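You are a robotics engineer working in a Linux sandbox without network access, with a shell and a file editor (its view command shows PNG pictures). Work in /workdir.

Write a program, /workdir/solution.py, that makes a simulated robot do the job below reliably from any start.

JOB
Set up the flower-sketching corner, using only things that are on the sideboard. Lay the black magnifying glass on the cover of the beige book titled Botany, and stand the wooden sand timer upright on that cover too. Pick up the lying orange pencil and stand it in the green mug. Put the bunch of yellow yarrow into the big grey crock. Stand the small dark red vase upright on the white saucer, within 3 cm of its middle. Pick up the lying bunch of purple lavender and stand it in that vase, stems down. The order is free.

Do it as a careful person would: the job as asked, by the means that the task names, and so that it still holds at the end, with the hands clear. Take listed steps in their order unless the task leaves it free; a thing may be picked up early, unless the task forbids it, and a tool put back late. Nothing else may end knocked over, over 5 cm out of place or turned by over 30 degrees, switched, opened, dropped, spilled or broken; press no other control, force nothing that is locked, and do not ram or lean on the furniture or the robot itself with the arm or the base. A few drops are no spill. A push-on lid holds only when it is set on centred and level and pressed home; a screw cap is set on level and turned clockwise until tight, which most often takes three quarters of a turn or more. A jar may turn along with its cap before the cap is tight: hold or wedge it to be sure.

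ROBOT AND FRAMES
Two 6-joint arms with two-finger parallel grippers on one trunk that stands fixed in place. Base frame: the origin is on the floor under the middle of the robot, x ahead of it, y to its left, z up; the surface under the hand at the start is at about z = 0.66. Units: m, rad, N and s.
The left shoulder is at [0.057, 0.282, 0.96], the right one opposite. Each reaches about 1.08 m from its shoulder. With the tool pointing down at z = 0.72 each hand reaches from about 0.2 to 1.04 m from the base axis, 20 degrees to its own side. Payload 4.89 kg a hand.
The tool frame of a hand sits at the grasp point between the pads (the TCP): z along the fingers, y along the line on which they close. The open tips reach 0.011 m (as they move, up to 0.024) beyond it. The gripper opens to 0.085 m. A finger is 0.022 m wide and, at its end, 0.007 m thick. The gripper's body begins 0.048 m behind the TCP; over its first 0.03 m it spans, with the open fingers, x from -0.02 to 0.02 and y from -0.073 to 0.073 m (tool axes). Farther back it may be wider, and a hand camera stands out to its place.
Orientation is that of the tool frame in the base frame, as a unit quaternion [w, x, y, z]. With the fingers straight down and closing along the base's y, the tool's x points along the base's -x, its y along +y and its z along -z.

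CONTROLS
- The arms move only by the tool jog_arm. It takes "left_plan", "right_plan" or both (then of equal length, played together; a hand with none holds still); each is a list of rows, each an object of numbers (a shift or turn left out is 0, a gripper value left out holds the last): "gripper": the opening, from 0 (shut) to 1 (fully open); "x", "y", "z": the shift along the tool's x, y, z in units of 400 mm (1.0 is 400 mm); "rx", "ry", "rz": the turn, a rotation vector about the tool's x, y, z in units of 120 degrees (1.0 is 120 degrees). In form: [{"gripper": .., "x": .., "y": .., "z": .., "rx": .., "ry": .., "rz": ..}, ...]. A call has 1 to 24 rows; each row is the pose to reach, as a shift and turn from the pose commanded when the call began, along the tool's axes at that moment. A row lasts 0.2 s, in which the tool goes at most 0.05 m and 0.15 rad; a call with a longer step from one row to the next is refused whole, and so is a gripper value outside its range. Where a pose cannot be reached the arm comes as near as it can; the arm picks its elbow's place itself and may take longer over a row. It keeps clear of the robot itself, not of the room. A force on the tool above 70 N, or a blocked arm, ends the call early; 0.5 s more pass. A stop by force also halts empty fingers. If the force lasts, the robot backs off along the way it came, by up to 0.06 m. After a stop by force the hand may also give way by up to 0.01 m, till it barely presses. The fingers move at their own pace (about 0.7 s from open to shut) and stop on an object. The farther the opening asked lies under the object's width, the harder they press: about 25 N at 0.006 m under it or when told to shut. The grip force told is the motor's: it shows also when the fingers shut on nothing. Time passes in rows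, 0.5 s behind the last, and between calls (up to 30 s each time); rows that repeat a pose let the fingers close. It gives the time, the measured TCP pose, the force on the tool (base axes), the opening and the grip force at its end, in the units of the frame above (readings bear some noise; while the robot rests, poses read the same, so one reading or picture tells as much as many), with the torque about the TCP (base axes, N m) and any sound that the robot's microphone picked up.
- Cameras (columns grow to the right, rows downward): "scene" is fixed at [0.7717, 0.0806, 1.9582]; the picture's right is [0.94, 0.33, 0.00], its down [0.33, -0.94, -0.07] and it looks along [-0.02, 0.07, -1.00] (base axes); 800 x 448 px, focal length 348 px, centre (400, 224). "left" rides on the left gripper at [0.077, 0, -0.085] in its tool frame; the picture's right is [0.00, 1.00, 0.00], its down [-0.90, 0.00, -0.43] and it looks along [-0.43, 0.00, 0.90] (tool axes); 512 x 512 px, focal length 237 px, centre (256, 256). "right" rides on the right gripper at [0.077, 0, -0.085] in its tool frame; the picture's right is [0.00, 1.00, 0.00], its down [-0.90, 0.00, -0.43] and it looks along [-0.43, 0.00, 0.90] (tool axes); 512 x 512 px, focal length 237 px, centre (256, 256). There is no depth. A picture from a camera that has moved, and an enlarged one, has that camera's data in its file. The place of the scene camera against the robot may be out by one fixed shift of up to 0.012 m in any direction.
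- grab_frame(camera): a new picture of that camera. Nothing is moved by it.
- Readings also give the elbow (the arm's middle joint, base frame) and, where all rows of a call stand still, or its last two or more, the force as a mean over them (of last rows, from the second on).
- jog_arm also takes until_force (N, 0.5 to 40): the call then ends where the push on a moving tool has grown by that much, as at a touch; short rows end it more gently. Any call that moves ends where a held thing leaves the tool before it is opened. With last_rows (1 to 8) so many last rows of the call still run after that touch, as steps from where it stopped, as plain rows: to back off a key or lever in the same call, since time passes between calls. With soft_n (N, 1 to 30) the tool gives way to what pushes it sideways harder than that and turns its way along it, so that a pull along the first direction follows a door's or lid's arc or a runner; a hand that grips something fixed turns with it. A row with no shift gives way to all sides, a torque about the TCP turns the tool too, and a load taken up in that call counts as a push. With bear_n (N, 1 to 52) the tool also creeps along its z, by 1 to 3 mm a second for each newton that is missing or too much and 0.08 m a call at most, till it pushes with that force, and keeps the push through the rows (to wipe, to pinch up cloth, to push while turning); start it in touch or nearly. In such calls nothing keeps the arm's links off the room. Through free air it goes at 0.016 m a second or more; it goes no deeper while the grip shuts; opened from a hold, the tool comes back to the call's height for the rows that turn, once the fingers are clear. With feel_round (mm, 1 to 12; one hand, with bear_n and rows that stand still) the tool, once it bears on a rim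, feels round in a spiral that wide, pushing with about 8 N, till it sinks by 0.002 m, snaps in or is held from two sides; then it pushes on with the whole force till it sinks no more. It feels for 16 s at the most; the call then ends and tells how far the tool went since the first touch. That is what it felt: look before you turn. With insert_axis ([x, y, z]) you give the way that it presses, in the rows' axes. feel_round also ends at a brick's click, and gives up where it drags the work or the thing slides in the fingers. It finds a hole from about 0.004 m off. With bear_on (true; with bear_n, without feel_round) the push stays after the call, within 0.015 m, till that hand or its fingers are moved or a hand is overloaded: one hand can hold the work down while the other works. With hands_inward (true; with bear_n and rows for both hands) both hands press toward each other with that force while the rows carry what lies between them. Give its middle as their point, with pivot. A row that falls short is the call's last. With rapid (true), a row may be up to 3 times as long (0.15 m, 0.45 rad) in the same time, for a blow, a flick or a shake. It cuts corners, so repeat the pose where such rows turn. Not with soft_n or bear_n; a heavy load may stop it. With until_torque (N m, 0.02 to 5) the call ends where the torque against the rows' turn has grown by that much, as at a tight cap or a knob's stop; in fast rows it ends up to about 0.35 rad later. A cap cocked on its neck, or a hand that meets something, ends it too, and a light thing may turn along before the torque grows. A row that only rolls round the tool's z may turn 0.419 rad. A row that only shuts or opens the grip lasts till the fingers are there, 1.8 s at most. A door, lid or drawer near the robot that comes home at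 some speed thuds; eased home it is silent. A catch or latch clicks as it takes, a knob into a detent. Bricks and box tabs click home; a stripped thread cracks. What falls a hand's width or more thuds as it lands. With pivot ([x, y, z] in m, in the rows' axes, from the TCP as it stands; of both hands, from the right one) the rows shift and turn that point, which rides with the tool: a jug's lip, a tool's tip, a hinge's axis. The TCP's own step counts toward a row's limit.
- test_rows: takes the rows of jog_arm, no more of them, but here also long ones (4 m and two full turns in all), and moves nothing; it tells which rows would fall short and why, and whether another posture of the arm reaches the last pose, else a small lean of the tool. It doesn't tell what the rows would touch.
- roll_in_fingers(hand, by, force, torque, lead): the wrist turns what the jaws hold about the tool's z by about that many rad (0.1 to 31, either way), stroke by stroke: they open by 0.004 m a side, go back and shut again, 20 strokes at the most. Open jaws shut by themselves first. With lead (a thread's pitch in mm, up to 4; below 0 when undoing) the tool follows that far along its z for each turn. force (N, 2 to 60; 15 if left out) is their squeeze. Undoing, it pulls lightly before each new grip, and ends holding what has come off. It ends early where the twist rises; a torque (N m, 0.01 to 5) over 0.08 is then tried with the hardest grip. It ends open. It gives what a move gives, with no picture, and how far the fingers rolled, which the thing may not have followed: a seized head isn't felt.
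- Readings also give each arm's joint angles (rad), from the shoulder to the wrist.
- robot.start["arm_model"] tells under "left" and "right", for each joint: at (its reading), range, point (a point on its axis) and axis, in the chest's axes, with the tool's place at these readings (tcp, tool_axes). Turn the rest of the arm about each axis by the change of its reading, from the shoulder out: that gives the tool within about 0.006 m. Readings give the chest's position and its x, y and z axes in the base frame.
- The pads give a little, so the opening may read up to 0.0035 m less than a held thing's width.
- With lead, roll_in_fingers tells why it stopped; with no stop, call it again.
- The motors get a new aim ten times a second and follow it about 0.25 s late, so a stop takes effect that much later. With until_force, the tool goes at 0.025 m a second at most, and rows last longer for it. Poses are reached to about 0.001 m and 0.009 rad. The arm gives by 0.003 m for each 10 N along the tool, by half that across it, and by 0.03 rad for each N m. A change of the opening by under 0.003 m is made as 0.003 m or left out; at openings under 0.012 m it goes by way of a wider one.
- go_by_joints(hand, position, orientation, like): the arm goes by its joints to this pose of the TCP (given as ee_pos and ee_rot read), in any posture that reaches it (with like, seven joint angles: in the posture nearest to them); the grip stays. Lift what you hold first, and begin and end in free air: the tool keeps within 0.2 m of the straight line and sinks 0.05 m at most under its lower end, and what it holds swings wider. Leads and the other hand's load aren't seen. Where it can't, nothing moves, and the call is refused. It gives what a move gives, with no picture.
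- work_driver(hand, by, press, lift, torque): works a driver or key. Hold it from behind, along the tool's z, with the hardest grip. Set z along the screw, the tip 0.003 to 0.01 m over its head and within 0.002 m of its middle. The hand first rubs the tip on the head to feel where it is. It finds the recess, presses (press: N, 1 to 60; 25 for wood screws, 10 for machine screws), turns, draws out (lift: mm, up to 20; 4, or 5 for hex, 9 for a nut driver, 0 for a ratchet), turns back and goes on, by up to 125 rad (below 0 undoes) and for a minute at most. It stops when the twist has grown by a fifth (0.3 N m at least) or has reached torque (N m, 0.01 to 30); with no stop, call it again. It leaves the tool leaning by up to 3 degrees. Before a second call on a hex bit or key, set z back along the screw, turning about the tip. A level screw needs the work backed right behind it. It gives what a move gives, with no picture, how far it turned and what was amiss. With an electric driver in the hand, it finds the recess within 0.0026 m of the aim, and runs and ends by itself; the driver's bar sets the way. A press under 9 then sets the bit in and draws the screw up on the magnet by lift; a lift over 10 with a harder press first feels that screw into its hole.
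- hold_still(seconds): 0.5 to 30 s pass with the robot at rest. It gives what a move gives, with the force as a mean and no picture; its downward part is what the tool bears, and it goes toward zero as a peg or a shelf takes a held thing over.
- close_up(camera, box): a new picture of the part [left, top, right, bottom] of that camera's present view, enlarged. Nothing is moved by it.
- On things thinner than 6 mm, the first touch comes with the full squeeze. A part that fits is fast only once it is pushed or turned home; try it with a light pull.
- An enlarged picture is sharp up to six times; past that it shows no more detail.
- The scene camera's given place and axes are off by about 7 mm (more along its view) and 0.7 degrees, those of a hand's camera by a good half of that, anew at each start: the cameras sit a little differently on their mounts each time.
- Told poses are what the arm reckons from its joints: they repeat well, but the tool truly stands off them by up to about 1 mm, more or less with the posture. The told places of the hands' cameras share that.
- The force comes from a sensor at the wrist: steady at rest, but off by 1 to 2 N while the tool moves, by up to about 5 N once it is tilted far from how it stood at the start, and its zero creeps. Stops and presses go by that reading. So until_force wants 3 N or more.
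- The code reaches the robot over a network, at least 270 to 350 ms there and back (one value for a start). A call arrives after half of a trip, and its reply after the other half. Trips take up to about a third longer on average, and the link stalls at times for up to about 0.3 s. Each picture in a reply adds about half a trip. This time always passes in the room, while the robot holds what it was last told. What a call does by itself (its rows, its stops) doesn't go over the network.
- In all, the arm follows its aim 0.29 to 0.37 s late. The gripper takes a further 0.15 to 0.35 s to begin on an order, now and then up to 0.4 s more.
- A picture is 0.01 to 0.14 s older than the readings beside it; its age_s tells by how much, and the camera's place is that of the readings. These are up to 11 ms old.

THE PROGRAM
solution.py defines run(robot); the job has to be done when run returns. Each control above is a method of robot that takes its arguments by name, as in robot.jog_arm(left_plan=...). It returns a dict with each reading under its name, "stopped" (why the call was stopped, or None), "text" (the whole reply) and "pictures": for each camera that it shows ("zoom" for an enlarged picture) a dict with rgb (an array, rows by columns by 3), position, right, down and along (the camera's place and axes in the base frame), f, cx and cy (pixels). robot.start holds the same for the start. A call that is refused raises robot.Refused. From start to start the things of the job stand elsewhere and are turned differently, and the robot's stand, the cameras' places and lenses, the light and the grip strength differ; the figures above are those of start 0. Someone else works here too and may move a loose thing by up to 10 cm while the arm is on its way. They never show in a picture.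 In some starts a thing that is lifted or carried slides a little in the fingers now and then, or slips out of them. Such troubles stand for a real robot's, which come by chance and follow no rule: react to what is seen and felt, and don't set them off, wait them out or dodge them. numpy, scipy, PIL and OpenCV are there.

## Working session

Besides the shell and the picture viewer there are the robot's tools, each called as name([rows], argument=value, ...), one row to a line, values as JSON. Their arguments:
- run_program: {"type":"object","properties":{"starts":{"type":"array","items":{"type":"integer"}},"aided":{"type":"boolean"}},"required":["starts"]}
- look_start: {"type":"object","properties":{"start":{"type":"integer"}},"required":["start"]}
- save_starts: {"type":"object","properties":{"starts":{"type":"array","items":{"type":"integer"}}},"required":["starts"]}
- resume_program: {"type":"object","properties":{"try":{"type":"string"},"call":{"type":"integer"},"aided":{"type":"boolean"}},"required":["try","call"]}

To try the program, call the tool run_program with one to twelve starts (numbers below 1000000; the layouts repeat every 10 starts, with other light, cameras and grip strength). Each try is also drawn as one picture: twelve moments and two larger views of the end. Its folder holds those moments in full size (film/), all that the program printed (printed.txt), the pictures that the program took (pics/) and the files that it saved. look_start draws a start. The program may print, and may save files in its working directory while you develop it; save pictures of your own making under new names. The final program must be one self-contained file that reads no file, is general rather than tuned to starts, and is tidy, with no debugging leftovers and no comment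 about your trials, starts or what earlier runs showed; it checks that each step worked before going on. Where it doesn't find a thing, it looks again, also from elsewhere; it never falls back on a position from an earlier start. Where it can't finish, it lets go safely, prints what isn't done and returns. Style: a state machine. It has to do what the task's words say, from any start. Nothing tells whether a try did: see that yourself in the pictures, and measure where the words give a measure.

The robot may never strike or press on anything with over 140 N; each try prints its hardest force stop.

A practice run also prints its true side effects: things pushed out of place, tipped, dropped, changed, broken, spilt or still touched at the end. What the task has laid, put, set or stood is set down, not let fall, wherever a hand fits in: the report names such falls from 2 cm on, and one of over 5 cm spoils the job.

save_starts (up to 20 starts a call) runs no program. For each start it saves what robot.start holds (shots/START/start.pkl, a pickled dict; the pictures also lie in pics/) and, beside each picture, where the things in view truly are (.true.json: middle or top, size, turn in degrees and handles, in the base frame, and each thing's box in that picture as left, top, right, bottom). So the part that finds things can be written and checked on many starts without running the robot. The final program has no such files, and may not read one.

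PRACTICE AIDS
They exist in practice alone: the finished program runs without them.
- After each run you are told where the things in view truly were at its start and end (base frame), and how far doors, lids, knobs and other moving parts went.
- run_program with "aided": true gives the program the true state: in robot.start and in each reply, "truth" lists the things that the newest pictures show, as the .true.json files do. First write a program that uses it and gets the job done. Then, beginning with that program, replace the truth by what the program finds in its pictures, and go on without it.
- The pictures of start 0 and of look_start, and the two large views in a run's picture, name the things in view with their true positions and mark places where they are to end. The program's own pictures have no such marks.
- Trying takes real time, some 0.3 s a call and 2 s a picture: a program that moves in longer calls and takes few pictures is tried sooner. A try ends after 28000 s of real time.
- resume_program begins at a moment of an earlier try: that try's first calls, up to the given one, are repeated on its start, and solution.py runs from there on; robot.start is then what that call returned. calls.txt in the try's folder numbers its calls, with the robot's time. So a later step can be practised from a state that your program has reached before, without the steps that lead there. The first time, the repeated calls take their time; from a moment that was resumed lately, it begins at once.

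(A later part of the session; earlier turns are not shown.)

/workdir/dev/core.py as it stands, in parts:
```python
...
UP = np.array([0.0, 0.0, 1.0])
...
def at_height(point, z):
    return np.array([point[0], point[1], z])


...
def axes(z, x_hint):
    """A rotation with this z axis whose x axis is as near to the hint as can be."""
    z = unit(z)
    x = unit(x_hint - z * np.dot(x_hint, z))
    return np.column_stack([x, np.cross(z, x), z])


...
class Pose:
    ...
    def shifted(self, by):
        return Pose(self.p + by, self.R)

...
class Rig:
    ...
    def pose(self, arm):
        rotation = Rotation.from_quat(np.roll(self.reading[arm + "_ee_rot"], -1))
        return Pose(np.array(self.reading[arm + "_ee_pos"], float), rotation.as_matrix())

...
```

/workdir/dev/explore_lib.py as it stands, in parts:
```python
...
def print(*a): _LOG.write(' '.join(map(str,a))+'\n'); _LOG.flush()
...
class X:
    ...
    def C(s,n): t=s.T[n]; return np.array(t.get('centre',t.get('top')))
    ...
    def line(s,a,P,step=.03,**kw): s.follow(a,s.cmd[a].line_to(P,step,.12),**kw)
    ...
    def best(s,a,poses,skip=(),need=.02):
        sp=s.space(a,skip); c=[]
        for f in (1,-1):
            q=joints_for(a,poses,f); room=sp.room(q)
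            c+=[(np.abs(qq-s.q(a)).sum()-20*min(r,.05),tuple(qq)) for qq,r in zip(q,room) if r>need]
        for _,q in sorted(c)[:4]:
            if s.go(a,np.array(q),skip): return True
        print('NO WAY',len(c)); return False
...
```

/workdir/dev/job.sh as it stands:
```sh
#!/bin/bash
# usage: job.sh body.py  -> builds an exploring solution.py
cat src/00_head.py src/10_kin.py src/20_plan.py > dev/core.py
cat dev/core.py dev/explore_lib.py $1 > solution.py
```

```bash
cd /workdir && for r in 008_start12 008_start14; do echo == $r; grep "^##" runs/$r/log.txt | cut -c1-300 | head; done; for r in 005_start2 005_start4 005_start12 006_start2 007_start2; do echo == $r; grep -h "^##\|^grip" runs/$r/log.txt runs/$r/printed.txt | sed -E 's/p \[.*(t [0-9.]+) F.*(open.*)/\1 \2/' | cut -c1-400 | head -24; done; tail -22 runs/007_start2/solution.py
```

```text
== 008_start12
## lavender bunch 0.13 30:30.0/0.1/1.6 27:33.6/2.2/2.2! [0.582, 0.224, 0.671] -45.0 2
## lift 0.05 0.0272 0.1 [0.583, 0.224, 0.671] -45.0 2
## lift 0.06 0.0272 0.1 [0.583, 0.224, 0.671] -45.0 2
## lift 0.002 0.0272 0.0 [0.583, 0.224, 0.671] -45.0 2
## yarrow bunch 0.14 73:73.1/0.3/1.6 70:70.3/0.0/2.0 67:67.2/0.5/1.9 64:63.6/3.5/1.9 [0.47, 0.176, 0.678] -49.0 1
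## lift 0.05 0.0633 2.1 [0.472, 0.176, 0.729] -51.0 10
## lift 0.06 0.0633 2.3 [0.472, 0.176, 0.74] -51.0 10
## lift 0.002 0.0633 2.5 [0.472, 0.177, 0.682] -51.0 10
== 008_start14
## lavender bunch 0.05 18:18.0/0.0/1.5 15:15.1/0.1/1.9 12:11.9/0.1/1.8 9:8.6/0.9/1.8 6:6.5/14.7/1.6 [0.518, 0.228, 0.671] -52.0 2
## lift 0.05 0.0065 14.1 [0.519, 0.229, 0.725] -53.0 23
## lift 0.06 0.0065 14.5 [0.519, 0.229, 0.734] -53.0 23
## lift 0.002 0.0065 14.2 [0.519, 0.229, 0.677] -53.0 23
## yarrow bunch 0.02 21:20.9/0.0/1.6 18:18.0/0.1/1.8 15:14.8/0.0/1.8 12:11.9/0.1/1.9 9:9.4/27.9/1.8 [0.4, 0.176, 0.678] -49.0 1
## lift 0.05 0.0097 0.1 [0.4, 0.176, 0.678] -49.0 1
## lift 0.06 0.0097 0.0 [0.4, 0.176, 0.678] -49.0 1
## lift 0.002 0.0097 0.1 [0.4, 0.176, 0.678] -49.0 1
== 005_start2
grip right t 4.3 open 0.0505 0.1 []
grip right t 12.3 open 0.036 0.1 []
grip right t 14.0 open 0.0285 1.2 []
## lavender bunch 0.028 0.0285 1.2 [0.583, 0.224, 0.671] -45.0 2
grip right t 15.6 open 0.0355 0.1 []
grip right t 17.9 open 0.0275 0.0 []
## lavender bunch 0.027 0.0275 0.0 [0.583, 0.224, 0.671] -45.0 2
grip right t 19.5 open 0.0345 0.1 []
grip right t 21.4 open 0.0245 1.0 []
## lavender bunch 0.026 0.0245 1.0 [0.583, 0.224, 0.671] -45.0 2
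grip right t 23.0 open 0.0335 0.0 []
grip right t 24.8 open 0.0232 0.8 []
## lavender bunch 0.025 0.0232 0.8 [0.584, 0.225, 0.671] -45.0 2
grip right t 26.4 open 0.0325 0.0 []
grip right t 28.9 open 0.0253 0.1 []
## lavender bunch 0.024 0.0253 0.1 [0.584, 0.225, 0.671] -45.0 2
grip right t 30.5 open 0.0312 0.1 []
grip right t 32.1 open 0.0232 0.3 []
## lavender bunch 0.023 0.0232 0.3 [0.584, 0.225, 0.671] -45.0 2
grip right t 33.7 open 0.0305 1.1 []
grip right t 35.4 open 0.0205 0.6 []
## lavender bunch 0.022 0.0205 0.6 [0.584, 0.224, 0.671] -45.0 2
grip right t 36.8 open 0.0293 0.0 []
grip right t 38.6 open 0.0213 0.3 []
== 005_start4
grip right t 4.1 open 0.0504 0.1 []
grip right t 11.4 open 0.0364 0.0 []
grip right t 12.9 open 0.0284 0.2 []
## lavender bunch 0.028 0.0284 0.2 [0.519, 0.228, 0.671] -52.0 2
grip right t 14.4 open 0.0353 0.1 []
grip right t 15.9 open 0.0275 0.7 []
## lavender bunch 0.027 0.0275 0.7 [0.519, 0.228, 0.671] -52.0 2
grip right t 17.4 open 0.0344 0.1 []
grip right t 18.9 open 0.0268 0.2 []
## lavender bunch 0.026 0.0268 0.2 [0.519, 0.228, 0.671] -52.0 2
grip right t 20.2 open 0.0337 0.1 []
grip right t 21.7 open 0.0256 2.8 []
## lavender bunch 0.025 0.0256 2.8 [0.519, 0.228, 0.671] -52.0 2
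grip right t 23.2 open 0.0324 0.1 []
grip right t 24.9 open 0.0223 0.9 []
## lavender bunch 0.024 0.0223 0.9 [0.52, 0.228, 0.671] -53.0 2
grip right t 26.4 open 0.0311 0.1 []
grip right t 29.0 open 0.0232 0.9 []
## lavender bunch 0.023 0.0232 0.9 [0.52, 0.228, 0.671] -52.0 2
grip right t 30.5 open 0.0301 0.1 []
grip right t 32.0 open 0.022 0.6 []
## lavender bunch 0.022 0.022 0.6 [0.52, 0.228, 0.671] -52.0 2
grip right t 33.5 open 0.0292 0.1 []
grip right t 35.0 open 0.0212 0.0 []
== 005_start12
grip right t 4.3 open 0.0504 0.0 []
grip right t 12.8 open 0.0361 0.1 []
grip right t 14.6 open 0.0269 2.5 []
## lavender bunch 0.028 0.0269 2.5 [0.583, 0.224, 0.671] -45.0 2
grip right t 16.2 open 0.0356 0.1 []
grip right t 18.0 open 0.0263 2.1 []
## lavender bunch 0.027 0.0263 2.1 [0.583, 0.224, 0.671] -45.0 2
grip right t 19.5 open 0.0339 0.0 []
grip right t 21.6 open 0.026 0.0 []
## lavender bunch 0.026 0.026 0.0 [0.581, 0.222, 0.671] -45.0 3
grip right t 23.3 open 0.0328 0.6 []
grip right t 24.9 open 0.0252 0.6 []
## lavender bunch 0.025 0.0252 0.6 [0.581, 0.223, 0.671] -44.0 3
grip right t 26.5 open 0.0319 0.1 []
grip right t 28.3 open 0.0227 1.6 []
## lavender bunch 0.024 0.0227 1.6 [0.582, 0.223, 0.671] -44.0 2
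grip right t 29.9 open 0.0308 0.0 []
grip right t 31.6 open 0.0207 0.1 []
## lavender bunch 0.023 0.0207 0.1 [0.583, 0.224, 0.671] -44.0 2
grip right t 33.0 open 0.0305 0.1 []
grip right t 34.8 open 0.0224 0.0 []
## lavender bunch 0.022 0.0224 0.0 [0.582, 0.223, 0.671] -44.0 2
grip right t 36.6 open 0.0297 0.0 []
grip right t 38.2 open 0.0216 0.0 []
== 006_start2
##  [30. 30.] 1 -> 30.0 0.1 dt 1.8 
##    wait 30.0 0.0
## air [29. 29.] 1 -> 30.0 0.2 dt 1.3 
## air [28. 28.] 1 -> 26.7 0.0 dt 1.8 
## air [27. 27.] 1 -> 26.7 0.0 dt 1.3 
## air [26. 26.] 1 -> 26.7 0.1 dt 1.2 
## air [25. 25.] 1 -> 24.0 0.2 dt 1.8 
## air [22. 22.] 1 -> 20.8 0.1 dt 2.0 
## air [19. 19.] 1 -> 18.0 0.0 dt 1.8 
## air [16. 16.] 1 -> 14.7 0.2 dt 1.9 
## air [13. 13.] 1 -> 12.0 0.0 dt 1.9 
## air [10. 10.] 1 -> 10.0 0.0 dt 1.9 
## air [7. 7.] 1 -> 6.5 0.1 dt 1.9 
## air [4. 4.] 1 -> 4.7 0.0 dt 1.8 
##  [27. 27.] 1 -> 26.7 0.0 dt 1.6 
## air [19. 19.] 1 -> 18.7 0.0 dt 1.6 
##    wait 18.7 0.2
##  [26. 26.] 1 -> 25.5 0.1 dt 1.6 
## air [18. 18.] 1 -> 17.5 0.0 dt 1.4 
##    wait 17.5 0.0
##  [25. 25.] 1 -> 24.8 0.0 dt 1.6 
## air [17. 17.] 1 -> 16.8 0.0 dt 1.7 
##    wait 16.8 0.0
##  [24. 24.] 1 -> 23.5 0.1 dt 1.6 
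== 007_start2
## 38 33.5 33.5/1/1.6 33.5/0/1.6 33.5/0/1.4 33.5/0/1.4 33.5/0/1.7 33.5/0/1.6
## 38 33 33.5/0/1.6 33.5/2/1.6 33.5/1/1.4 33.5/0/1.6 33.5/0/1.5 33.5/0/1.4
## 38 32.5 33.5/2/1.7 33.5/2/1.6 33.5/1/1.6 33.5/3/1.6 33.5/1/1.6 33.5/2/1.6
## 38 32 33.5/2/1.4 33.5/3/1.7 33.5/3/1.6 33.5/3/1.6 33.5/3/1.7 33.5/3/1.4
## 38 31.5 33.5/4/2.4 33.5/3/2.3 33.5/4/2.3 33.5/4/2.4 33.5/3/2.4 33.5/3/2.2
## 38 31 33.5/5/1.6 33.5/6/1.7 33.5/6/1.7 33.5/6/1.4 33.5/6/1.7 33.5/6/1.6
## 38 30 33.5/8/1.7 33.5/10/1.7 33.5/11/1.6 33.5/9/1.7 33.5/10/1.6 33.5/9/1.6
## 42 33.5 33.5/0/1.6 33.5/0/1.6 33.5/0/1.7 33.5/0/1.7 33.5/0/1.7 33.5/0/1.6
## 42 33 33.5/0/1.6 33.5/0/1.9 33.5/0/1.8 33.5/0/1.7 33.5/0/1.7 33.5/0/1.4
## 42 32.5 33.5/2/1.6 33.5/2/1.4 33.5/0/1.7 33.5/2/1.6 33.5/1/1.6 33.5/2/1.6
## 42 32 33.5/3/1.6 33.5/3/1.6 33.5/3/1.6 33.5/3/1.6 33.5/3/1.7 33.5/3/1.6
## 42 31.5 33.5/3/2.4 33.5/4/2.5 33.5/3/2.2 33.5/3/2.4 33.5/4/2.4 33.5/4/2.4
## 42 31 33.5/5/1.6 33.5/6/1.6 33.5/6/1.9 33.5/7/1.6 33.5/6/1.8 33.3/6/1.6
## 42 30 33.3/9/1.6 33.3/11/1.6 33.3/8/1.7 33.3/11/1.6 33.3/8/1.6 33.3/11/1.6
## 55 33.5 33.5/0/1.7 33.5/0/1.6 33.5/0/1.6 33.5/0/1.6 33.5/0/1.9 33.5/0/1.8
## 55 33 33.5/0/1.7 33.5/0/1.6 33.5/0/1.8 33.5/0/1.6 33.5/0/1.7 33.5/0/1.6
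## 55 32.5 33.3/2/1.6 33.5/1/1.9 33.5/2/1.7 33.5/0/1.6 33.5/2/2.1 33.5/0/1.7
## 55 32 33.5/2/1.8 33.5/3/1.6 33.3/3/1.6 33.3/3/1.6 33.3/3/1.6 33.3/3/1.8
## 55 31.5 33.3/4/2.7 33.3/4/2.7 33.3/4/2.3 33.3/4/2.4 33.3/4/2.6 33.3/4/2.4
## 55 31 33.3/6/1.6 33.3/6/1.6 33.3/6/1.9 33.3/6/1.8 33.3/5/1.7 33.3/6/1.6
## 55 30 33.3/8/1.8 33.3/8/1.6 33.3/10/1.6 33.3/8/2.6 33.3/11/1.6 33.3/9/2.3
## steps 39.5 36.5:36.5/0/1.8 33.5:33.5/0/1.9 30.5:33.3/8/1.9
## steps 39.5 37.5:36.5/0/1.8 35.5:36.5/0/1.3 33.5:33.5/0/2.0 31.5:33.3/6/1.9 29.5:33.3/11/1.5
## steps 39 36:36.5/0/1.8 33:33.3/0/1.9 30:33.3/11/1.8
def which(robot):
    import glob
    for f in glob.glob('/workdir/shots/*/start.pkl'):
        if pickle.load(open(f,'rb'))['left_ee_pos']==robot.start['left_ee_pos']: return int(f.split('/')[-2])
def run(robot):
    h=X(robot); b=h.board
    def G(ws):
        t=h.last['time_s']; h.last=robot.jog_arm(right_plan=[{'gripper':w/85} for w in ws]); return f"{h.last['right_opening']*1000:.1f}/{h.last['right_grasp_force']:.0f}/{h.last['time_s']-t:.1f}"+('!' if h.last['stopped'] else '')
    h.line('left',h.pose('left').shifted([-.2,.05,.1]))
    P=Pose(at_height(h.C('sand timer'),.745),axes(-UP,-b.inward))
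    G([50]); h.best('right',[P.shifted(.06*UP)],need=.01); h.line('right',P)
    for frm in (38,42,55):
        for w in (33.5,33,32.5,32,31.5,31,30):
            out=[]
            for k in range(6): G([frm]); out.append(G([w]))
            print('##',frm,w,*out)
    for w0 in (39.5,39,38.5,38,37.5,37):
      for step in (3,2):
        G([45]); G([w0]); out=[]; w=w0
        while w>30.5: w-=step; out.append(f'{w}:'+G([w]))
        print('## steps',w0,*out)
    G([50]); h.line('right',P.shifted(.08*UP))
```

```bash
cd /workdir && grep -n "ODD" runs/008_start12/log.txt | cut -c1-300; grep -n "" runs/008_start12/calls.txt | sed -n 1,14p | cut -c1-200; for r in 005_start2 005_start4 005_start12; do echo == $r; cat runs/$r/log.txt runs/$r/printed.txt 2>/dev/null | grep  "^grip\|ODD" | sed -E 's/.*(stop .*) t [0-9.]+ F(.*)open(.*)\[\]/\1\3/' | sed 's/stop None//' | tr '\n' ';' | cut -c1-1500; echo; done; grep "^##" runs/006_start2/log.txt | tail -n +24 | cut -c1-60 | tr '\n' ';' | cut -c1-2500; tail -22 runs/005_start2/solution.py
```

```text
1:1 2.5 s jog_arm
2:2 4.3 s jog_arm
3:3 8.7 s jog_arm
4:4 11.1 s jog_arm
5:5 12.7 s jog_arm
6:6 14.9 s jog_arm
7:7 16.4 s jog_arm
8:8 17.6 s jog_arm
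9:9 19.0 s jog_arm
10:10 20.6 s jog_arm
11:11 22.2 s jog_arm
12:12 24.0 s jog_arm
13:13 25.9 s jog_arm
14:14 28.1 s jog_arm
== 005_start2
 0.0505 0.1 ; 0.036 0.1 ; 0.0285 1.2 ; 0.0355 0.1 ;ODD ['stopped in row 1 (right hand): the held thing left the tool; the commanded pose is now the measured one'];stop stopped in row 1 (right hand): the held thing left the tool; the commanded pose is now the measured one 0.0275 0.0 ; 0.0345 0.1 ; 0.0245 1.0 ; 0.0335 0.0 ; 0.0232 0.8 ; 0.0325 0.0 ; 0.0253 0.1 ; 0.0312 0.1 ; 0.0232 0.3 ; 0.0305 1.1 ; 0.0205 0.6 ; 0.0293 0.0 ; 0.0213 0.3 ; 0.0285 0.0 ; 0.0195 4.1 ; 0.0267 0.1 ; 0.0195 1.7 ; 0.0265 0.1 ; 0.018 23.7 ;ODD ['stopped in row 2 (right hand): the held thing left the tool; the commanded pose is now the measured one']; 0.05 0.0 ; 0.0848 0.0 ; 0.076 0.0 ; 0.068 0.1 ; 0.0747 0.1 ; 0.0668 0.1 ; 0.074 0.1 ; 0.066 0.0 ; 0.0727 0.0 ; 0.0655 0.9 ; 0.0725 0.0 ; 0.0653 1.2 ; 0.0712 0.1 ; 0.0648 3.2 ; 0.07 0.0 ; 0.064 5.1 ; 0.0693 0.0 ; 0.0635 7.7 ; 0.0853 0.0 ;

== 005_start4
 0.0504 0.1 ; 0.0364 0.0 ; 0.0284 0.2 ; 0.0353 0.1 ; 0.0275 0.7 ; 0.0344 0.1 ; 0.0268 0.2 ; 0.0337 0.1 ; 0.0256 2.8 ; 0.0324 0.1 ; 0.0223 0.9 ; 0.0311 0.1 ;ODD ['stopped in row 1 (right hand): the held thing left the tool; the commanded pose is now the measured one'];stop stopped in row 1 (right hand): the held thing left the tool; the commanded pose is now the measured one 0.0232 0.9 ; 0.0301 0.1 ; 0.022 0.6 ; 0.0292 0.1 ; 0.0212 0.0 ; 0.0281 0.0 ; 0.02 0.6 ; 0.0272 0.0 ; 0.0196 1.3 ; 0.0265 0.0 ;ODD ['stopped in row 1 (right hand): the held thing left the tool; the commanded pose is now the measured one'];stop stopped in row 1 (right hand): the held thing left the tool; the commanded pose is now the measured one 0.0212 0.2 ; 0.0252 0.1 ; 0.0176 0.1 ; 0.0245 0.1 ; 0.0157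 25.1 ;ODD ['stopped in row 2 (right hand): the held thing left the tool; the commanded pose is now the measured one']; 0.05 0.0 ; 0.0848 0.1 ; 0.076 0.0 ; 0.068 0.3 ; 0.0752 0.1 ; 0.0671 0.1 ; 0.074 0.0 ; 0.0661 0.1 ; 0.0733 0.1 ; 0.0655 0.9 ; 0.0724 0.1 ; 0.0648 1.1 ; 0.0707 0.1 ; 0.0641 3.4 ; 0.0704 0.0 ;ODD ['stopped in row 1 (right hand): the held thing left the tool; the commanded pose is now the measured one'];stop stopped in row 1 (right hand): the held thing left the tool; the commanded pose is now the measured one 0.0641 0.4 ; 0.0688 0.1 ; 0.0628 5.0 ; 0.0684 0.0 ; 0.0628 5.7 ; 0.0668 0.1 ; 0.0619 8.1 ; 0.0661 0.1 ; 0.0619 11.7 ; 0.0652 1.6 ; 0.0619 15.2 ; 0.0655 1.6 ; 0.0619 19.1 ; 0.0851 0.0 ;

== 005_start12
 0.0504 0.0 ; 0.0361 0.1 ; 0.0269 2.5 ; 0.0356 0.1 ; 0.0263 2.1 ; 0.0339 0.0 ; 0.026 0.0 ; 0.0328 0.6 ; 0.0252 0.6 ; 0.0319 0.1 ; 0.0227 1.6 ; 0.0308 0.0 ; 0.0207 0.1 ; 0.0305 0.1 ; 0.0224 0.0 ; 0.0297 0.0 ; 0.0216 0.0 ; 0.0277 0.1 ; 0.0204 1.4 ; 0.0269 0.1 ; 0.0199 3.2 ; 0.0263 0.3 ; 0.0196 7.6 ; 0.0252 0.7 ; 0.0193 9.3 ; 0.0244 1.1 ; 0.0188 9.4 ; 0.0235 0.8 ; 0.0179 11.8 ; 0.0216 0.2 ; 0.0171 14.3 ; 0.0496 0.1 ; 0.0851 0.0 ; 0.0784 4.0 ; 0.0711 3.8 ; 0.0767 0.6 ; 0.0689 1.3 ; 0.0764 0.8 ; 0.0683 1.7 ; 0.0745 0.6 ; 0.0669 0.3 ; 0.0728 0.0 ; 0.0652 1.8 ; 0.0708 0.1 ; 0.0627 0.0 ; 0.07 0.1 ; 0.0619 0.1 ; 0.0689 0.1 ; 0.0608 0.0 ; 0.068 0.1 ; 0.0599 0.0 ; 0.0669 0.0 ; 0.0588 0.0 ; 0.0661 0.2 ; 0.058 0.1 ; 0.0647 0.1 ; 0.0568 0.1 ; 0.0641 0.0 ; 0.056 0.1 ; 0.0627 0.2 ; 0.0549 0.1 ; 0.0619 0.0 ; 0.054 0.0 ; 0.0608 0.1 ; 0.0529 0.2 ; 0.0599 0.0 ; 0.0521 0.0 ; 0.0588 0.2 ; 0.0507 0.0 ; 0.058 0.1 ; 0.0501 0.0 ; 0.0568 0.0 ; 0.0487 0.1 ; 0.056 0.0 ; 0.0479 0.0 ; 0.0549 0.1 ; 0.0468 0.1 ; 0.054 0.0 ; 0.0459 0.0 ; 0.0529 0.0 ; 0.0448 0.1 ; 0.0521 0.1 ; 0.044 0.1 ;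 0.0507 0.0 ; 0.0428 0.1 ; 0.0501 0.1 ; 0.042 0.1 ; 0.0487 0.0 ; 0.0409 0.1 ; 0.0479 0.1 ; 0.04 0.1 ; 0.0468 0.1 ; 0.0389 0.1 ; 0.0459 0.1 ; 0.0381 0.1 ; 0.0448 0.0 ; 0.0367 0.0 ; 0.044 0.1 ; 0.0361 0.0 ; 0.0428 0.0 ; 0.0347 0.1 ; 0.042 0.0 ; 0.0339 0.0 ; 0.0409 0.1 ; 0.0328 0.1 ; 0.04 0.1 ; 0.0319 0.0 ; 0.0389 0.1 ; 0.0308 0.1 ; 0.0381 0.0 ; 0.03 0.1 ; 0.0367 0.0 ; 0.0288 0.1 ; 0.0361 0.1 ; 0.028 0.0 ; 0.0347 0.0 ; 0.0269 0.1

##  [24. 24.] 1 -> 23.5 0.1 dt 1.6 ;## air [16. 16.] 1 -> 15.5 0.1 dt 1.6 ;##    wait 15.5 0.1;##  [23. 23.] 1 -> 22.7 0.1 dt 1.6 ;## air [15. 15.] 1 -> 14.7 0.1 dt 1.7 ;##    wait 14.7 0.0;##  [30. 30.] 1 -> 29.5 0.1 dt 1.6 ;## ramp [29. 20.] 10 -> 19.5 0.1 dt 3.7 ;##    wait 19.5 0.1;##  [50. 50.] 1 -> 49.5 0.0 dt 1.7 ;## timer [38. 38.] 1 -> 37.5 0.0 dt 1.6 ;##    wait 37.5 0.0;## timer [35. 35.] 1 -> 34.8 0.0 dt 1.9 ;##    wait 34.8 0.1;## timer [32. 32.] 1 -> 33.5 3.3 dt 1.8 ;##    wait 33.5 3.7;## timer [29. 29.] 1 -> 33.5 13.4 dt 1.6 ;##    wait 33.5 13.2;## timer [26. 26.] 1 -> 33.5 28.9 dt 1.5 ;##    wait 33.5 28.6;##  [40. 40.] 1 -> 40.0 0.0 dt 1.7 ;## timer [34. 34.] 1 -> 34.0 0.0 dt 1.4 ;##    wait 34.0 0.2;##  [40. 40.] 1 -> 40.0 0.0 dt 1.6 ;## timer [33. 33.] 1 -> 33.5 1.4 dt 1.6 ;##    wait 33.5 1.2;##  [40. 40.] 1 -> 40.5 0.1 dt 1.6 ;## timer [32. 32.] 1 -> 33.5 27.0 dt 2.5 ;##    wait 33.5 7.4;##  [40. 40.] 1 -> 40.5 0.1 dt 1.6 ;## timer [31. 31.] 1 -> 33.5 7.5 dt 1.5 ;##    wait 33.5 7.1;##  [40. 40.] 1 -> 40.5 0.0 dt 1.6 ;## timer [30. 30.] 1 -> 33.5 8.7 dt 1.7 ;##    wait 33.5 8.5;##  [40. 40.] 1 -> 40.5 0.0 dt 1.6 ;## timer fine [37. 37.] 1 -> 37.5 0.2 dt 1.9 ;## timer fine [36. 36.] 1 -> 37.5 0.1 dt 1.2 ;## timer fine [35. 35.] 1 -> 34.5 0.0 dt 1.8 ;## timer fine [34. 34.] 1 -> 34.5 0.1 dt 1.3 ;## timer fine [33. 33.] 1 -> 34.5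 0.1 dt 1.2 ;## timer fine [32. 32.] 1 -> 33.5 3.9 dt 1.9 ;## timer fine [31. 31.] 1 -> 33.5 8.1 dt 1.4 ;## timer fine [30. 30.] 1 -> 33.5 9.2 dt 1.9 ;##  [40. 40.] 1 -> 40.5 0.1 dt 1.6 ;## timer ramp [39. 32.] 8 -> 33.5 0.1 dt 2.8 ;##    wait 33.5 0.1;##  [50. 50.] 1 -> 50.5 0.1 dt 1.9 ;
        print(tag,box,z['rgb'].shape,z['f'],z['cx'],z['cy'],list(r),round(time.time()-t,1))
        s.log.append((tag,pic,z,dict(s.T))); pickle.dump(s.log,open('log.pkl','wb'))

def which(robot):
    import glob
    for f in glob.glob('/workdir/shots/*/start.pkl'):
        if pickle.load(open(f,'rb'))['left_ee_pos']==robot.start['left_ee_pos']: return int(f.split('/')[-2])
def run(robot):
    h=X(robot); b=h.board; k=which(robot)
    lim={2:7,12:12,4:17}[k]
    h.line('left',h.pose('left').shifted([-.2,.05,.1]))
    for n,L,s,w0 in (('lavender bunch',.207,.13,.028),('yarrow bunch',.21,.14,.068)):
        a=heading(np.radians(h.T[n]['yaw'])); w=.05 if n[0]=='l' else .085
        P=Pose(at_height(h.C(n)+(s-L/2)*a,.687),axes(-UP,-a))
        h.grip('right',w); h.best('right',[P.shifted(.06*UP)],need=.01)
        h.line('right',P,step=.01)
        for g in np.arange(w0,0,-.001):
            h.grip('right',g+.008); h.grip('right',g); print('##',n,round(g,4),h.last['right_opening'],h.last['right_grasp_force'],h.T[n]['centre'],h.T[n]['yaw'],h.T[n]['tilt'])
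            if h.last['right_grasp_force']>lim: break
        for dz in (.05,.06,.05,0.001):
            h.line('right',P.shifted(dz*UP)); print('## lift',dz,h.last['right_opening'],h.last['right_grasp_force'],h.T[n]['centre'],h.T[n]['yaw'],h.T[n]['tilt'])
        h.grip('right',w); h.line('right',P.shifted(.08*UP))
```

```bash
cd /workdir && tail -28 runs/004_start2/solution.py; for r in 2 12 4 14 6 16; do echo == $r; cat runs/004_start$r/printed.txt runs/004_start$r/log.txt 2>/dev/null| grep "^##\|broken\|side eff\|Side" | cut -c1-200 | head -14; done
```

```text
            for roll in np.arange(0,6.28,.785):
                poses.append(Pose(P-al*dist,turn(al*roll)@axes(al,np.cross(al,UP)))@CAM.inverse())
        if s.best(a,poses): s.zoom(a,P,half,tag)
    def zoom(s,cam,P,half,tag):
        r=s.r.grab_frame(camera=cam); pic=r['pictures'][cam]
        v=np.array(P)-pic['position']; d=v@pic['along']; x=pic['cx']+pic['f']*(v@pic['right'])/d; y=pic['cy']+pic['f']*(v@pic['down'])/d
        h=half*pic['f']/d; Hh,W=pic['rgb'].shape[:2]
        box=[int(max(0,x-h)),int(max(0,y-h)),int(min(W,x+h)),int(min(Hh,y+h))]
        t=time.time(); r=s.r.close_up(camera=cam,box=box); z=r['pictures']['zoom']
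        if 'truth' in r: s.T.update(things(r))
        print(tag,box,z['rgb'].shape,z['f'],z['cx'],z['cy'],list(r),round(time.time()-t,1))
        s.log.append((tag,pic,z,dict(s.T))); pickle.dump(s.log,open('log.pkl','wb'))
def which(robot):
    for s in range(20):
        if pickle.load(open(f'/workdir/shots/{s}/start.pkl','rb'))['left_ee_pos']==robot.start['left_ee_pos']: return s
def run(robot):
    h=X(robot); b=h.board; k=which(robot)
    sl,sy={2:(.05,.05),12:(.115,.1),4:(.13,.12),14:(.145,.14),6:(.16,.16),16:(.185,.175)}[k]
    h.line('left',h.pose('left').shifted([-.2,.05,.1]))
    for n,L,s in (('lavender bunch',.207,sl),('yarrow bunch',.21,sy)):
        a=heading(np.radians(h.T[n]['yaw'])); w=.06 if n[0]=='l' else .085
        P=Pose(at_height(h.C(n)+(s-L/2)*a,.687),axes(-UP,-a))
        h.grip('right',w); h.best('right',[P.shifted(.06*UP)],need=.01)
        h.line('right',P,step=.01)
        h.grip('right',0); print('##',n,s,h.last['right_opening'],h.last['right_grasp_force'],h.T[n],[x for x in h.last if 'ound' in x or 'hear' in x], h.last['text'][-200:].split('\n')[-1])
        h.line('right',P.shifted(.05*UP));print('##',h.T[n]); h.line('right',P)
        h.grip('right',w); h.line('right',P.shifted(.08*UP))
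    print('-'*300)
== 2
## lavender bunch 0.05 0.0055 27.8 {'name': 'lavender bunch', 'centre': [0.582, 0.223, 0.672], 'size': [0.207, 0.053, 0.027], 'yaw': -46.0, 'tilt': 9, 'foot_top_z': [0.653, 0.691]} [] chest axes: [[1.
## {'name': 'lavender bunch', 'centre': [0.582, 0.222, 0.723], 'size': [0.207, 0.053, 0.027], 'yaw': -46.0, 'tilt': 10, 'foot_top_z': [0.705, 0.742]}
## yarrow bunch 0.05 0.0105 29.9 {'name': 'yarrow bunch', 'centre': [0.47, 0.176, 0.678], 'size': [0.21, 0.118, 0.038], 'yaw': -48.0, 'tilt': 1, 'foot_top_z': [0.656, 0.699]} [] chest axes: [[1.0, 0.0
## {'name': 'yarrow bunch', 'centre': [0.47, 0.176, 0.728], 'size': [0.21, 0.118, 0.038], 'yaw': -48.0, 'tilt': 1, 'foot_top_z': [0.706, 0.75]}
== 12
## lavender bunch 0.115 0.0095 43.8 {'name': 'lavender bunch', 'centre': [0.584, 0.225, 0.671], 'size': [0.207, 0.053, 0.027], 'yaw': -44.0, 'tilt': 2, 'foot_top_z': [0.655, 0.688]} [] chest axes: [[1
## {'name': 'lavender bunch', 'centre': [0.584, 0.225, 0.717], 'size': [0.207, 0.053, 0.027], 'yaw': -45.0, 'tilt': 2, 'foot_top_z': [0.699, 0.734]}
## yarrow bunch 0.1 0.0384 38.7 {'name': 'yarrow bunch', 'centre': [0.466, 0.166, 0.678], 'size': [0.21, 0.118, 0.038], 'yaw': -39.0, 'tilt': 2, 'foot_top_z': [0.655, 0.701]} [] chest axes: [[1.0, 0.0
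## {'name': 'yarrow bunch', 'centre': [0.468, 0.165, 0.726], 'size': [0.21, 0.118, 0.038], 'yaw': -37.0, 'tilt': 2, 'foot_top_z': [0.703, 0.749]}
== 4
## lavender bunch 0.13 0.0137 34.2 {'name': 'lavender bunch', 'centre': [0.519, 0.228, 0.671], 'size': [0.207, 0.053, 0.027], 'yaw': -51.0, 'tilt': 2, 'foot_top_z': [0.655, 0.688]} [] chest axes: [[1.
## {'name': 'lavender bunch', 'centre': [0.519, 0.228, 0.715], 'size': [0.207, 0.053, 0.027], 'yaw': -51.0, 'tilt': 2, 'foot_top_z': [0.699, 0.731]}
## yarrow bunch 0.12 0.0436 26.3 {'name': 'yarrow bunch', 'centre': [0.398, 0.171, 0.678], 'size': [0.21, 0.118, 0.038], 'yaw': -40.0, 'tilt': 1, 'foot_top_z': [0.656, 0.699]} [] chest axes: [[1.0, 0.
## {'name': 'yarrow bunch', 'centre': [0.399, 0.173, 0.721], 'size': [0.21, 0.118, 0.038], 'yaw': -38.0, 'tilt': 1, 'foot_top_z': [0.7, 0.741]}
== 14
## lavender bunch 0.145 0.0148 30.7 {'name': 'lavender bunch', 'centre': [0.522, 0.229, 0.671], 'size': [0.207, 0.053, 0.027], 'yaw': -53.0, 'tilt': 4, 'foot_top_z': [0.653, 0.689]} [] chest axes: [[1
## {'name': 'lavender bunch', 'centre': [0.522, 0.229, 0.712], 'size': [0.207, 0.053, 0.027], 'yaw': -53.0, 'tilt': 3, 'foot_top_z': [0.695, 0.73]}
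## yarrow bunch 0.14 0.0583 23.7 {'name': 'yarrow bunch', 'centre': [0.399, 0.177, 0.678], 'size': [0.21, 0.118, 0.038], 'yaw': -49.0, 'tilt': 1, 'foot_top_z': [0.656, 0.699]} [] chest axes: [[1.0, 0.
## {'name': 'yarrow bunch', 'centre': [0.398, 0.177, 0.723], 'size': [0.21, 0.118, 0.038], 'yaw': -50.0, 'tilt': 1, 'foot_top_z': [0.702, 0.743]}
== 6
## lavender bunch 0.16 0.0224 36.6 {'name': 'lavender bunch', 'centre': [0.536, 0.199, 0.671], 'size': [0.207, 0.053, 0.027], 'yaw': 139.0, 'tilt': 2, 'foot_top_z': [0.655, 0.688]} [] chest axes: [[1.
## {'name': 'lavender bunch', 'centre': [0.535, 0.198, 0.711], 'size': [0.207, 0.053, 0.027], 'yaw': 139.0, 'tilt': 2, 'foot_top_z': [0.694, 0.728]}
## yarrow bunch 0.16 0.0633 29.5 {'name': 'yarrow bunch', 'centre': [0.406, 0.177, 0.678], 'size': [0.21, 0.118, 0.038], 'yaw': -54.0, 'tilt': 1, 'foot_top_z': [0.656, 0.7]} [] chest axes: [[1.0, 0.0,
## {'name': 'yarrow bunch', 'centre': [0.407, 0.176, 0.718], 'size': [0.21, 0.118, 0.038], 'yaw': -56.0, 'tilt': 2, 'foot_top_z': [0.696, 0.74]}
== 16
## lavender bunch 0.185 0.0276 34.7 {'name': 'lavender bunch', 'centre': [0.533, 0.194, 0.673], 'size': [0.207, 0.053, 0.027], 'yaw': 136.0, 'tilt': 3, 'foot_top_z': [0.654, 0.692]} [] chest axes: [[1
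## {'name': 'lavender bunch', 'centre': [0.533, 0.192, 0.712], 'size': [0.207, 0.053, 0.027], 'yaw': 136.0, 'tilt': 3, 'foot_top_z': [0.693, 0.731]}
## yarrow bunch 0.175 0.0667 28.7 {'name': 'yarrow bunch', 'centre': [0.396, 0.174, 0.678], 'size': [0.21, 0.118, 0.038], 'yaw': -50.0, 'tilt': 21, 'foot_top_z': [0.632, 0.724]} [] chest axes: [[1.0, 
## {'name': 'yarrow bunch', 'centre': [0.393, 0.172, 0.676], 'size': [0.21, 0.118, 0.038], 'yaw': -50.0, 'tilt': 5, 'foot_top_z': [0.649, 0.703]}
```

```bash
cd /workdir && cat > dev/b2.py <<'EOF'
def run(robot):
    h=X(robot); b=h.board
    def R(t0): return f"{h.last['time_s']-t0:.1f}s:{h.last['right_opening']*1000:.1f}/{h.last['right_grasp_force']:.0f}"+('!' if h.last['stopped'] else '')
    def G(w): h.last=robot.jog_arm(right_plan=[{'gripper':w/85}])
    h.line('left',h.pose('left').shifted([-.2,.05,.1]))
    P=Pose(at_height(h.C('sand timer'),.745),axes(-UP,-b.inward))
    G(50); h.best('right',[P.shifted(.06*UP)],need=.01); h.line('right',P)
    G(30); sg=1
    for w in (32.6,32.2,31.8,31.4,31,30.5,29.5):
        for n in (1,2,3,4,5,6,7,8):
            G(42); t0=h.last['time_s']; out=[]; sg=-sg
            h.last=robot.jog_arm(right_plan=[{'gripper':w/85,'z':sg*(k+1)*.0002/.4} for k in range(n)]); out.append(R(t0))
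            for k in range(3): h.last=robot.hold_still(seconds=.5); out.append(R(t0))
            G(42); h.last=robot.jog_arm(right_plan=[{'z':-sg*n*.0002/.4}])
            print('##',w,n,*out)
    G(50); h.line('right',P.shifted(.08*UP))
EOF
bash dev/job.sh dev/b2.py
```

```text
(no output)
```

run_program(starts=[2], aided=true)

```text
start 2: the program ran to its end; ended at 608 s after 399 calls; force stops 0; side effects: none; picture: runs/009_start2/film.png
truly, at the start (base frame, m): magnifying glass middle [0.609, -0.114, 0.664], turned 29.0 degrees; botany book middle [0.809, -0.272, 0.696], turned -36.0 degrees; sand timer middle [0.742, 0.152, 0.7], turned -59.0 degrees; pencil middle [0.312, 0.127, 0.664], turned 45.0 degrees; mug top [0.604, 0.356, 0.667], turned 152.0 degrees; yarrow bunch middle [0.471, 0.176, 0.678], turned -49.0 degrees; stoneware crock middle [0.989, -0.078, 0.779], turned 47.0 degrees; glazed vase middle [0.7, 0.021, 0.715], turned 92.0 degrees; saucer middle [0.545, -0.01, 0.669], turned -45.0 degrees; lavender bunch middle [0.582, 0.224, 0.671], turned -45.0 degrees; red vase top [0.7, 0.021, 0.665], turned 92.0 degrees
truly, at the end (base frame, m): magnifying glass middle [0.609, -0.114, 0.664], turned 29.0 degrees; botany book middle [0.809, -0.272, 0.696], turned -36.0 degrees; sand timer middle [0.743, 0.153, 0.7], turned -56.0 degrees; pencil middle [0.312, 0.127, 0.664], turned 45.0 degrees; mug top [0.604, 0.356, 0.667], turned 152.0 degrees; yarrow bunch middle [0.471, 0.176, 0.678], turned -49.0 degrees; stoneware crock middle [0.989, -0.078, 0.779], turned 47.0 degrees; glazed vase middle [0.7, 0.021, 0.715], turned 92.0 degrees; saucer middle [0.545, -0.01, 0.669], turned -45.0 degrees; lavender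 bunch middle [0.582, 0.224, 0.671], turned -45.0 degrees; mug middle [0.588, 0.365, 0.707], turned 152.0 degrees
```

```bash
cd /workdir; grep "^##" runs/009_start2/log.txt | cut -c4-
```

```text
32.6 1 1.7s:33.5/1 3.0s:33.5/2 4.4s:33.5/2 5.8s:33.5/2
32.6 2 1.6s:33.5/1 3.1s:33.5/0 4.4s:33.5/1 5.8s:33.5/0
32.6 3 1.9s:33.5/1 3.2s:33.5/2 4.6s:33.5/2 6.0s:33.5/2
32.6 4 2.2s:33.5/1 3.6s:33.5/1 4.9s:33.5/1 6.3s:33.5/1
32.6 5 2.4s:33.5/1 3.8s:33.5/2 5.2s:33.5/2 6.6s:33.5/2
32.6 6 2.7s:33.3/1 4.0s:33.3/0 5.4s:33.3/1 6.8s:33.3/0
32.6 7 2.8s:33.3/0 4.2s:33.3/0 5.6s:33.3/0 7.1s:33.3/1
32.6 8 3.0s:33.3/2 4.4s:33.3/2 5.8s:33.3/2 7.3s:33.3/2
32.2 1 1.6s:33.3/3 3.0s:33.3/3 4.4s:33.3/3 5.7s:33.3/2
32.2 2 1.6s:33.3/3 3.0s:33.3/3 4.3s:33.3/3 5.7s:33.3/3
32.2 3 1.8s:33.3/3 3.2s:33.3/3 4.6s:33.3/4 5.9s:33.3/3
32.2 4 2.2s:33.3/3 3.6s:33.3/3 5.0s:33.3/2 6.3s:33.3/3
32.2 5 2.4s:33.3/3 3.8s:33.3/3 5.2s:33.3/3 6.5s:33.3/3
32.2 6 2.6s:33.3/3 4.0s:33.3/3 5.4s:33.3/3 6.8s:33.3/3
32.2 7 2.8s:33.3/2 4.1s:33.3/3 5.5s:33.3/3 6.9s:33.3/4
32.2 8 3.1s:33.3/2 4.5s:33.3/3 5.8s:33.3/3 7.3s:33.3/3
31.8 1 1.7s:33.3/3 3.1s:33.3/4 4.5s:33.3/3 5.9s:33.3/3
31.8 2 1.6s:33.3/3 2.9s:33.3/3 4.3s:33.3/2 5.7s:33.3/2
31.8 3 2.0s:33.3/2 3.3s:33.3/2 4.8s:33.3/3 6.1s:33.3/3
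31.8 4 2.4s:33.3/2 3.7s:33.3/3 5.1s:33.3/3 6.5s:33.3/3
31.8 5 2.5s:33.3/3 3.8s:33.3/3 5.3s:33.3/3 6.6s:33.3/3
31.8 6 2.6s:33.3/3 4.1s:33.3/3 5.4s:33.3/2 6.8s:33.3/3
31.8 7 2.5s:33.3/3 3.9s:33.3/3 5.2s:33.3/3 6.6s:33.3/3
31.8 8 3.1s:33.3/3 4.4s:33.3/3 5.8s:33.3/3 7.2s:33.3/3
31.4 1 2.5s:33.3/6 3.9s:33.3/7 5.3s:33.3/6 6.8s:33.3/6
31.4 2 1.8s:33.3/4 3.2s:33.3/4 4.6s:33.3/4 6.0s:33.3/3
31.4 3 2.1s:33.3/6 3.5s:33.3/6 4.9s:33.3/6 6.3s:33.3/6
31.4 4 2.3s:33.3/4 3.6s:33.3/3 5.0s:33.3/4 6.3s:33.3/3
31.4 5 2.7s:33.3/6 4.0s:33.3/7 5.4s:33.3/6 6.9s:33.3/6
31.4 6 2.6s:33.3/3 4.0s:33.3/4 5.4s:33.3/3 6.7s:33.3/3
31.4 7 2.8s:33.3/6 4.1s:33.3/6 5.5s:33.3/6 6.9s:33.3/6
31.4 8 3.0s:33.3/3 4.4s:33.3/4 5.7s:33.3/3 7.1s:33.3/3
31 1 1.6s:33.3/5 3.0s:33.3/6 4.4s:33.3/5 5.8s:33.3/5
31 2 1.8s:33.3/6 3.2s:33.3/6 4.5s:33.3/5 5.9s:33.3/6
31 3 2.0s:33.3/6 3.3s:33.3/6 4.8s:33.3/6 6.2s:33.3/6
31 4 2.5s:33.3/6 3.8s:33.3/6 5.2s:33.3/6 6.5s:33.3/6
31 5 2.4s:33.3/6 3.8s:33.3/6 5.3s:33.3/6 6.7s:33.3/6
31 6 2.6s:33.3/6 4.0s:33.3/6 5.4s:33.3/6 6.8s:33.3/5
31 7 2.8s:33.3/6 4.1s:33.3/6 5.5s:33.3/6 6.9s:33.3/5
31 8 3.0s:33.3/6 4.3s:33.3/6 5.7s:33.3/5 7.1s:33.3/6
30.5 1 1.6s:33.3/6 3.0s:33.3/6 4.4s:33.3/6 5.8s:33.3/5
30.5 2 1.8s:33.3/6 3.2s:33.3/6 4.6s:33.3/5 5.9s:33.3/6
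30.5 3 2.0s:33.3/6 3.5s:33.3/6 4.9s:33.3/6 6.3s:33.3/6
30.5 4 2.3s:33.3/6 3.6s:33.3/6 5.0s:33.3/6 6.4s:33.3/5
30.5 5 2.4s:33.3/6 3.8s:33.3/6 5.1s:33.3/5 6.5s:33.3/6
30.5 6 2.6s:33.3/6 4.0s:33.3/6 5.4s:33.3/6 6.8s:33.3/6
30.5 7 2.8s:33.3/6 4.2s:33.3/6 5.6s:33.3/6 6.9s:33.3/6
30.5 8 3.0s:33.3/6 4.5s:33.3/6 5.9s:33.3/5 7.3s:33.3/6
29.5 1 1.6s:33.3/12 3.0s:33.3/11 4.4s:33.3/11 5.7s:33.3/12
29.5 2 1.8s:33.3/12 3.2s:33.3/12 4.6s:33.3/11 6.0s:33.3/12
29.5 3 2.0s:33.3/11 3.3s:33.3/12 4.7s:33.3/11 6.0s:33.3/12
29.5 4 2.2s:33.3/11 3.6s:33.3/11 5.0s:33.3/12 6.4s:33.3/12
29.5 5 2.4s:33.3/12 3.8s:33.3/12 5.2s:33.3/11 6.6s:33.3/12
29.5 6 2.6s:33.3/11 4.0s:33.3/11 5.4s:33.3/12 6.8s:33.3/11
29.5 7 3.0s:33.3/12 4.4s:33.3/12 5.7s:33.3/11 7.1s:33.3/12
29.5 8 3.0s:33.3/11 4.4s:33.3/12 5.7s:33.3/12 7.1s:33.3/12
```

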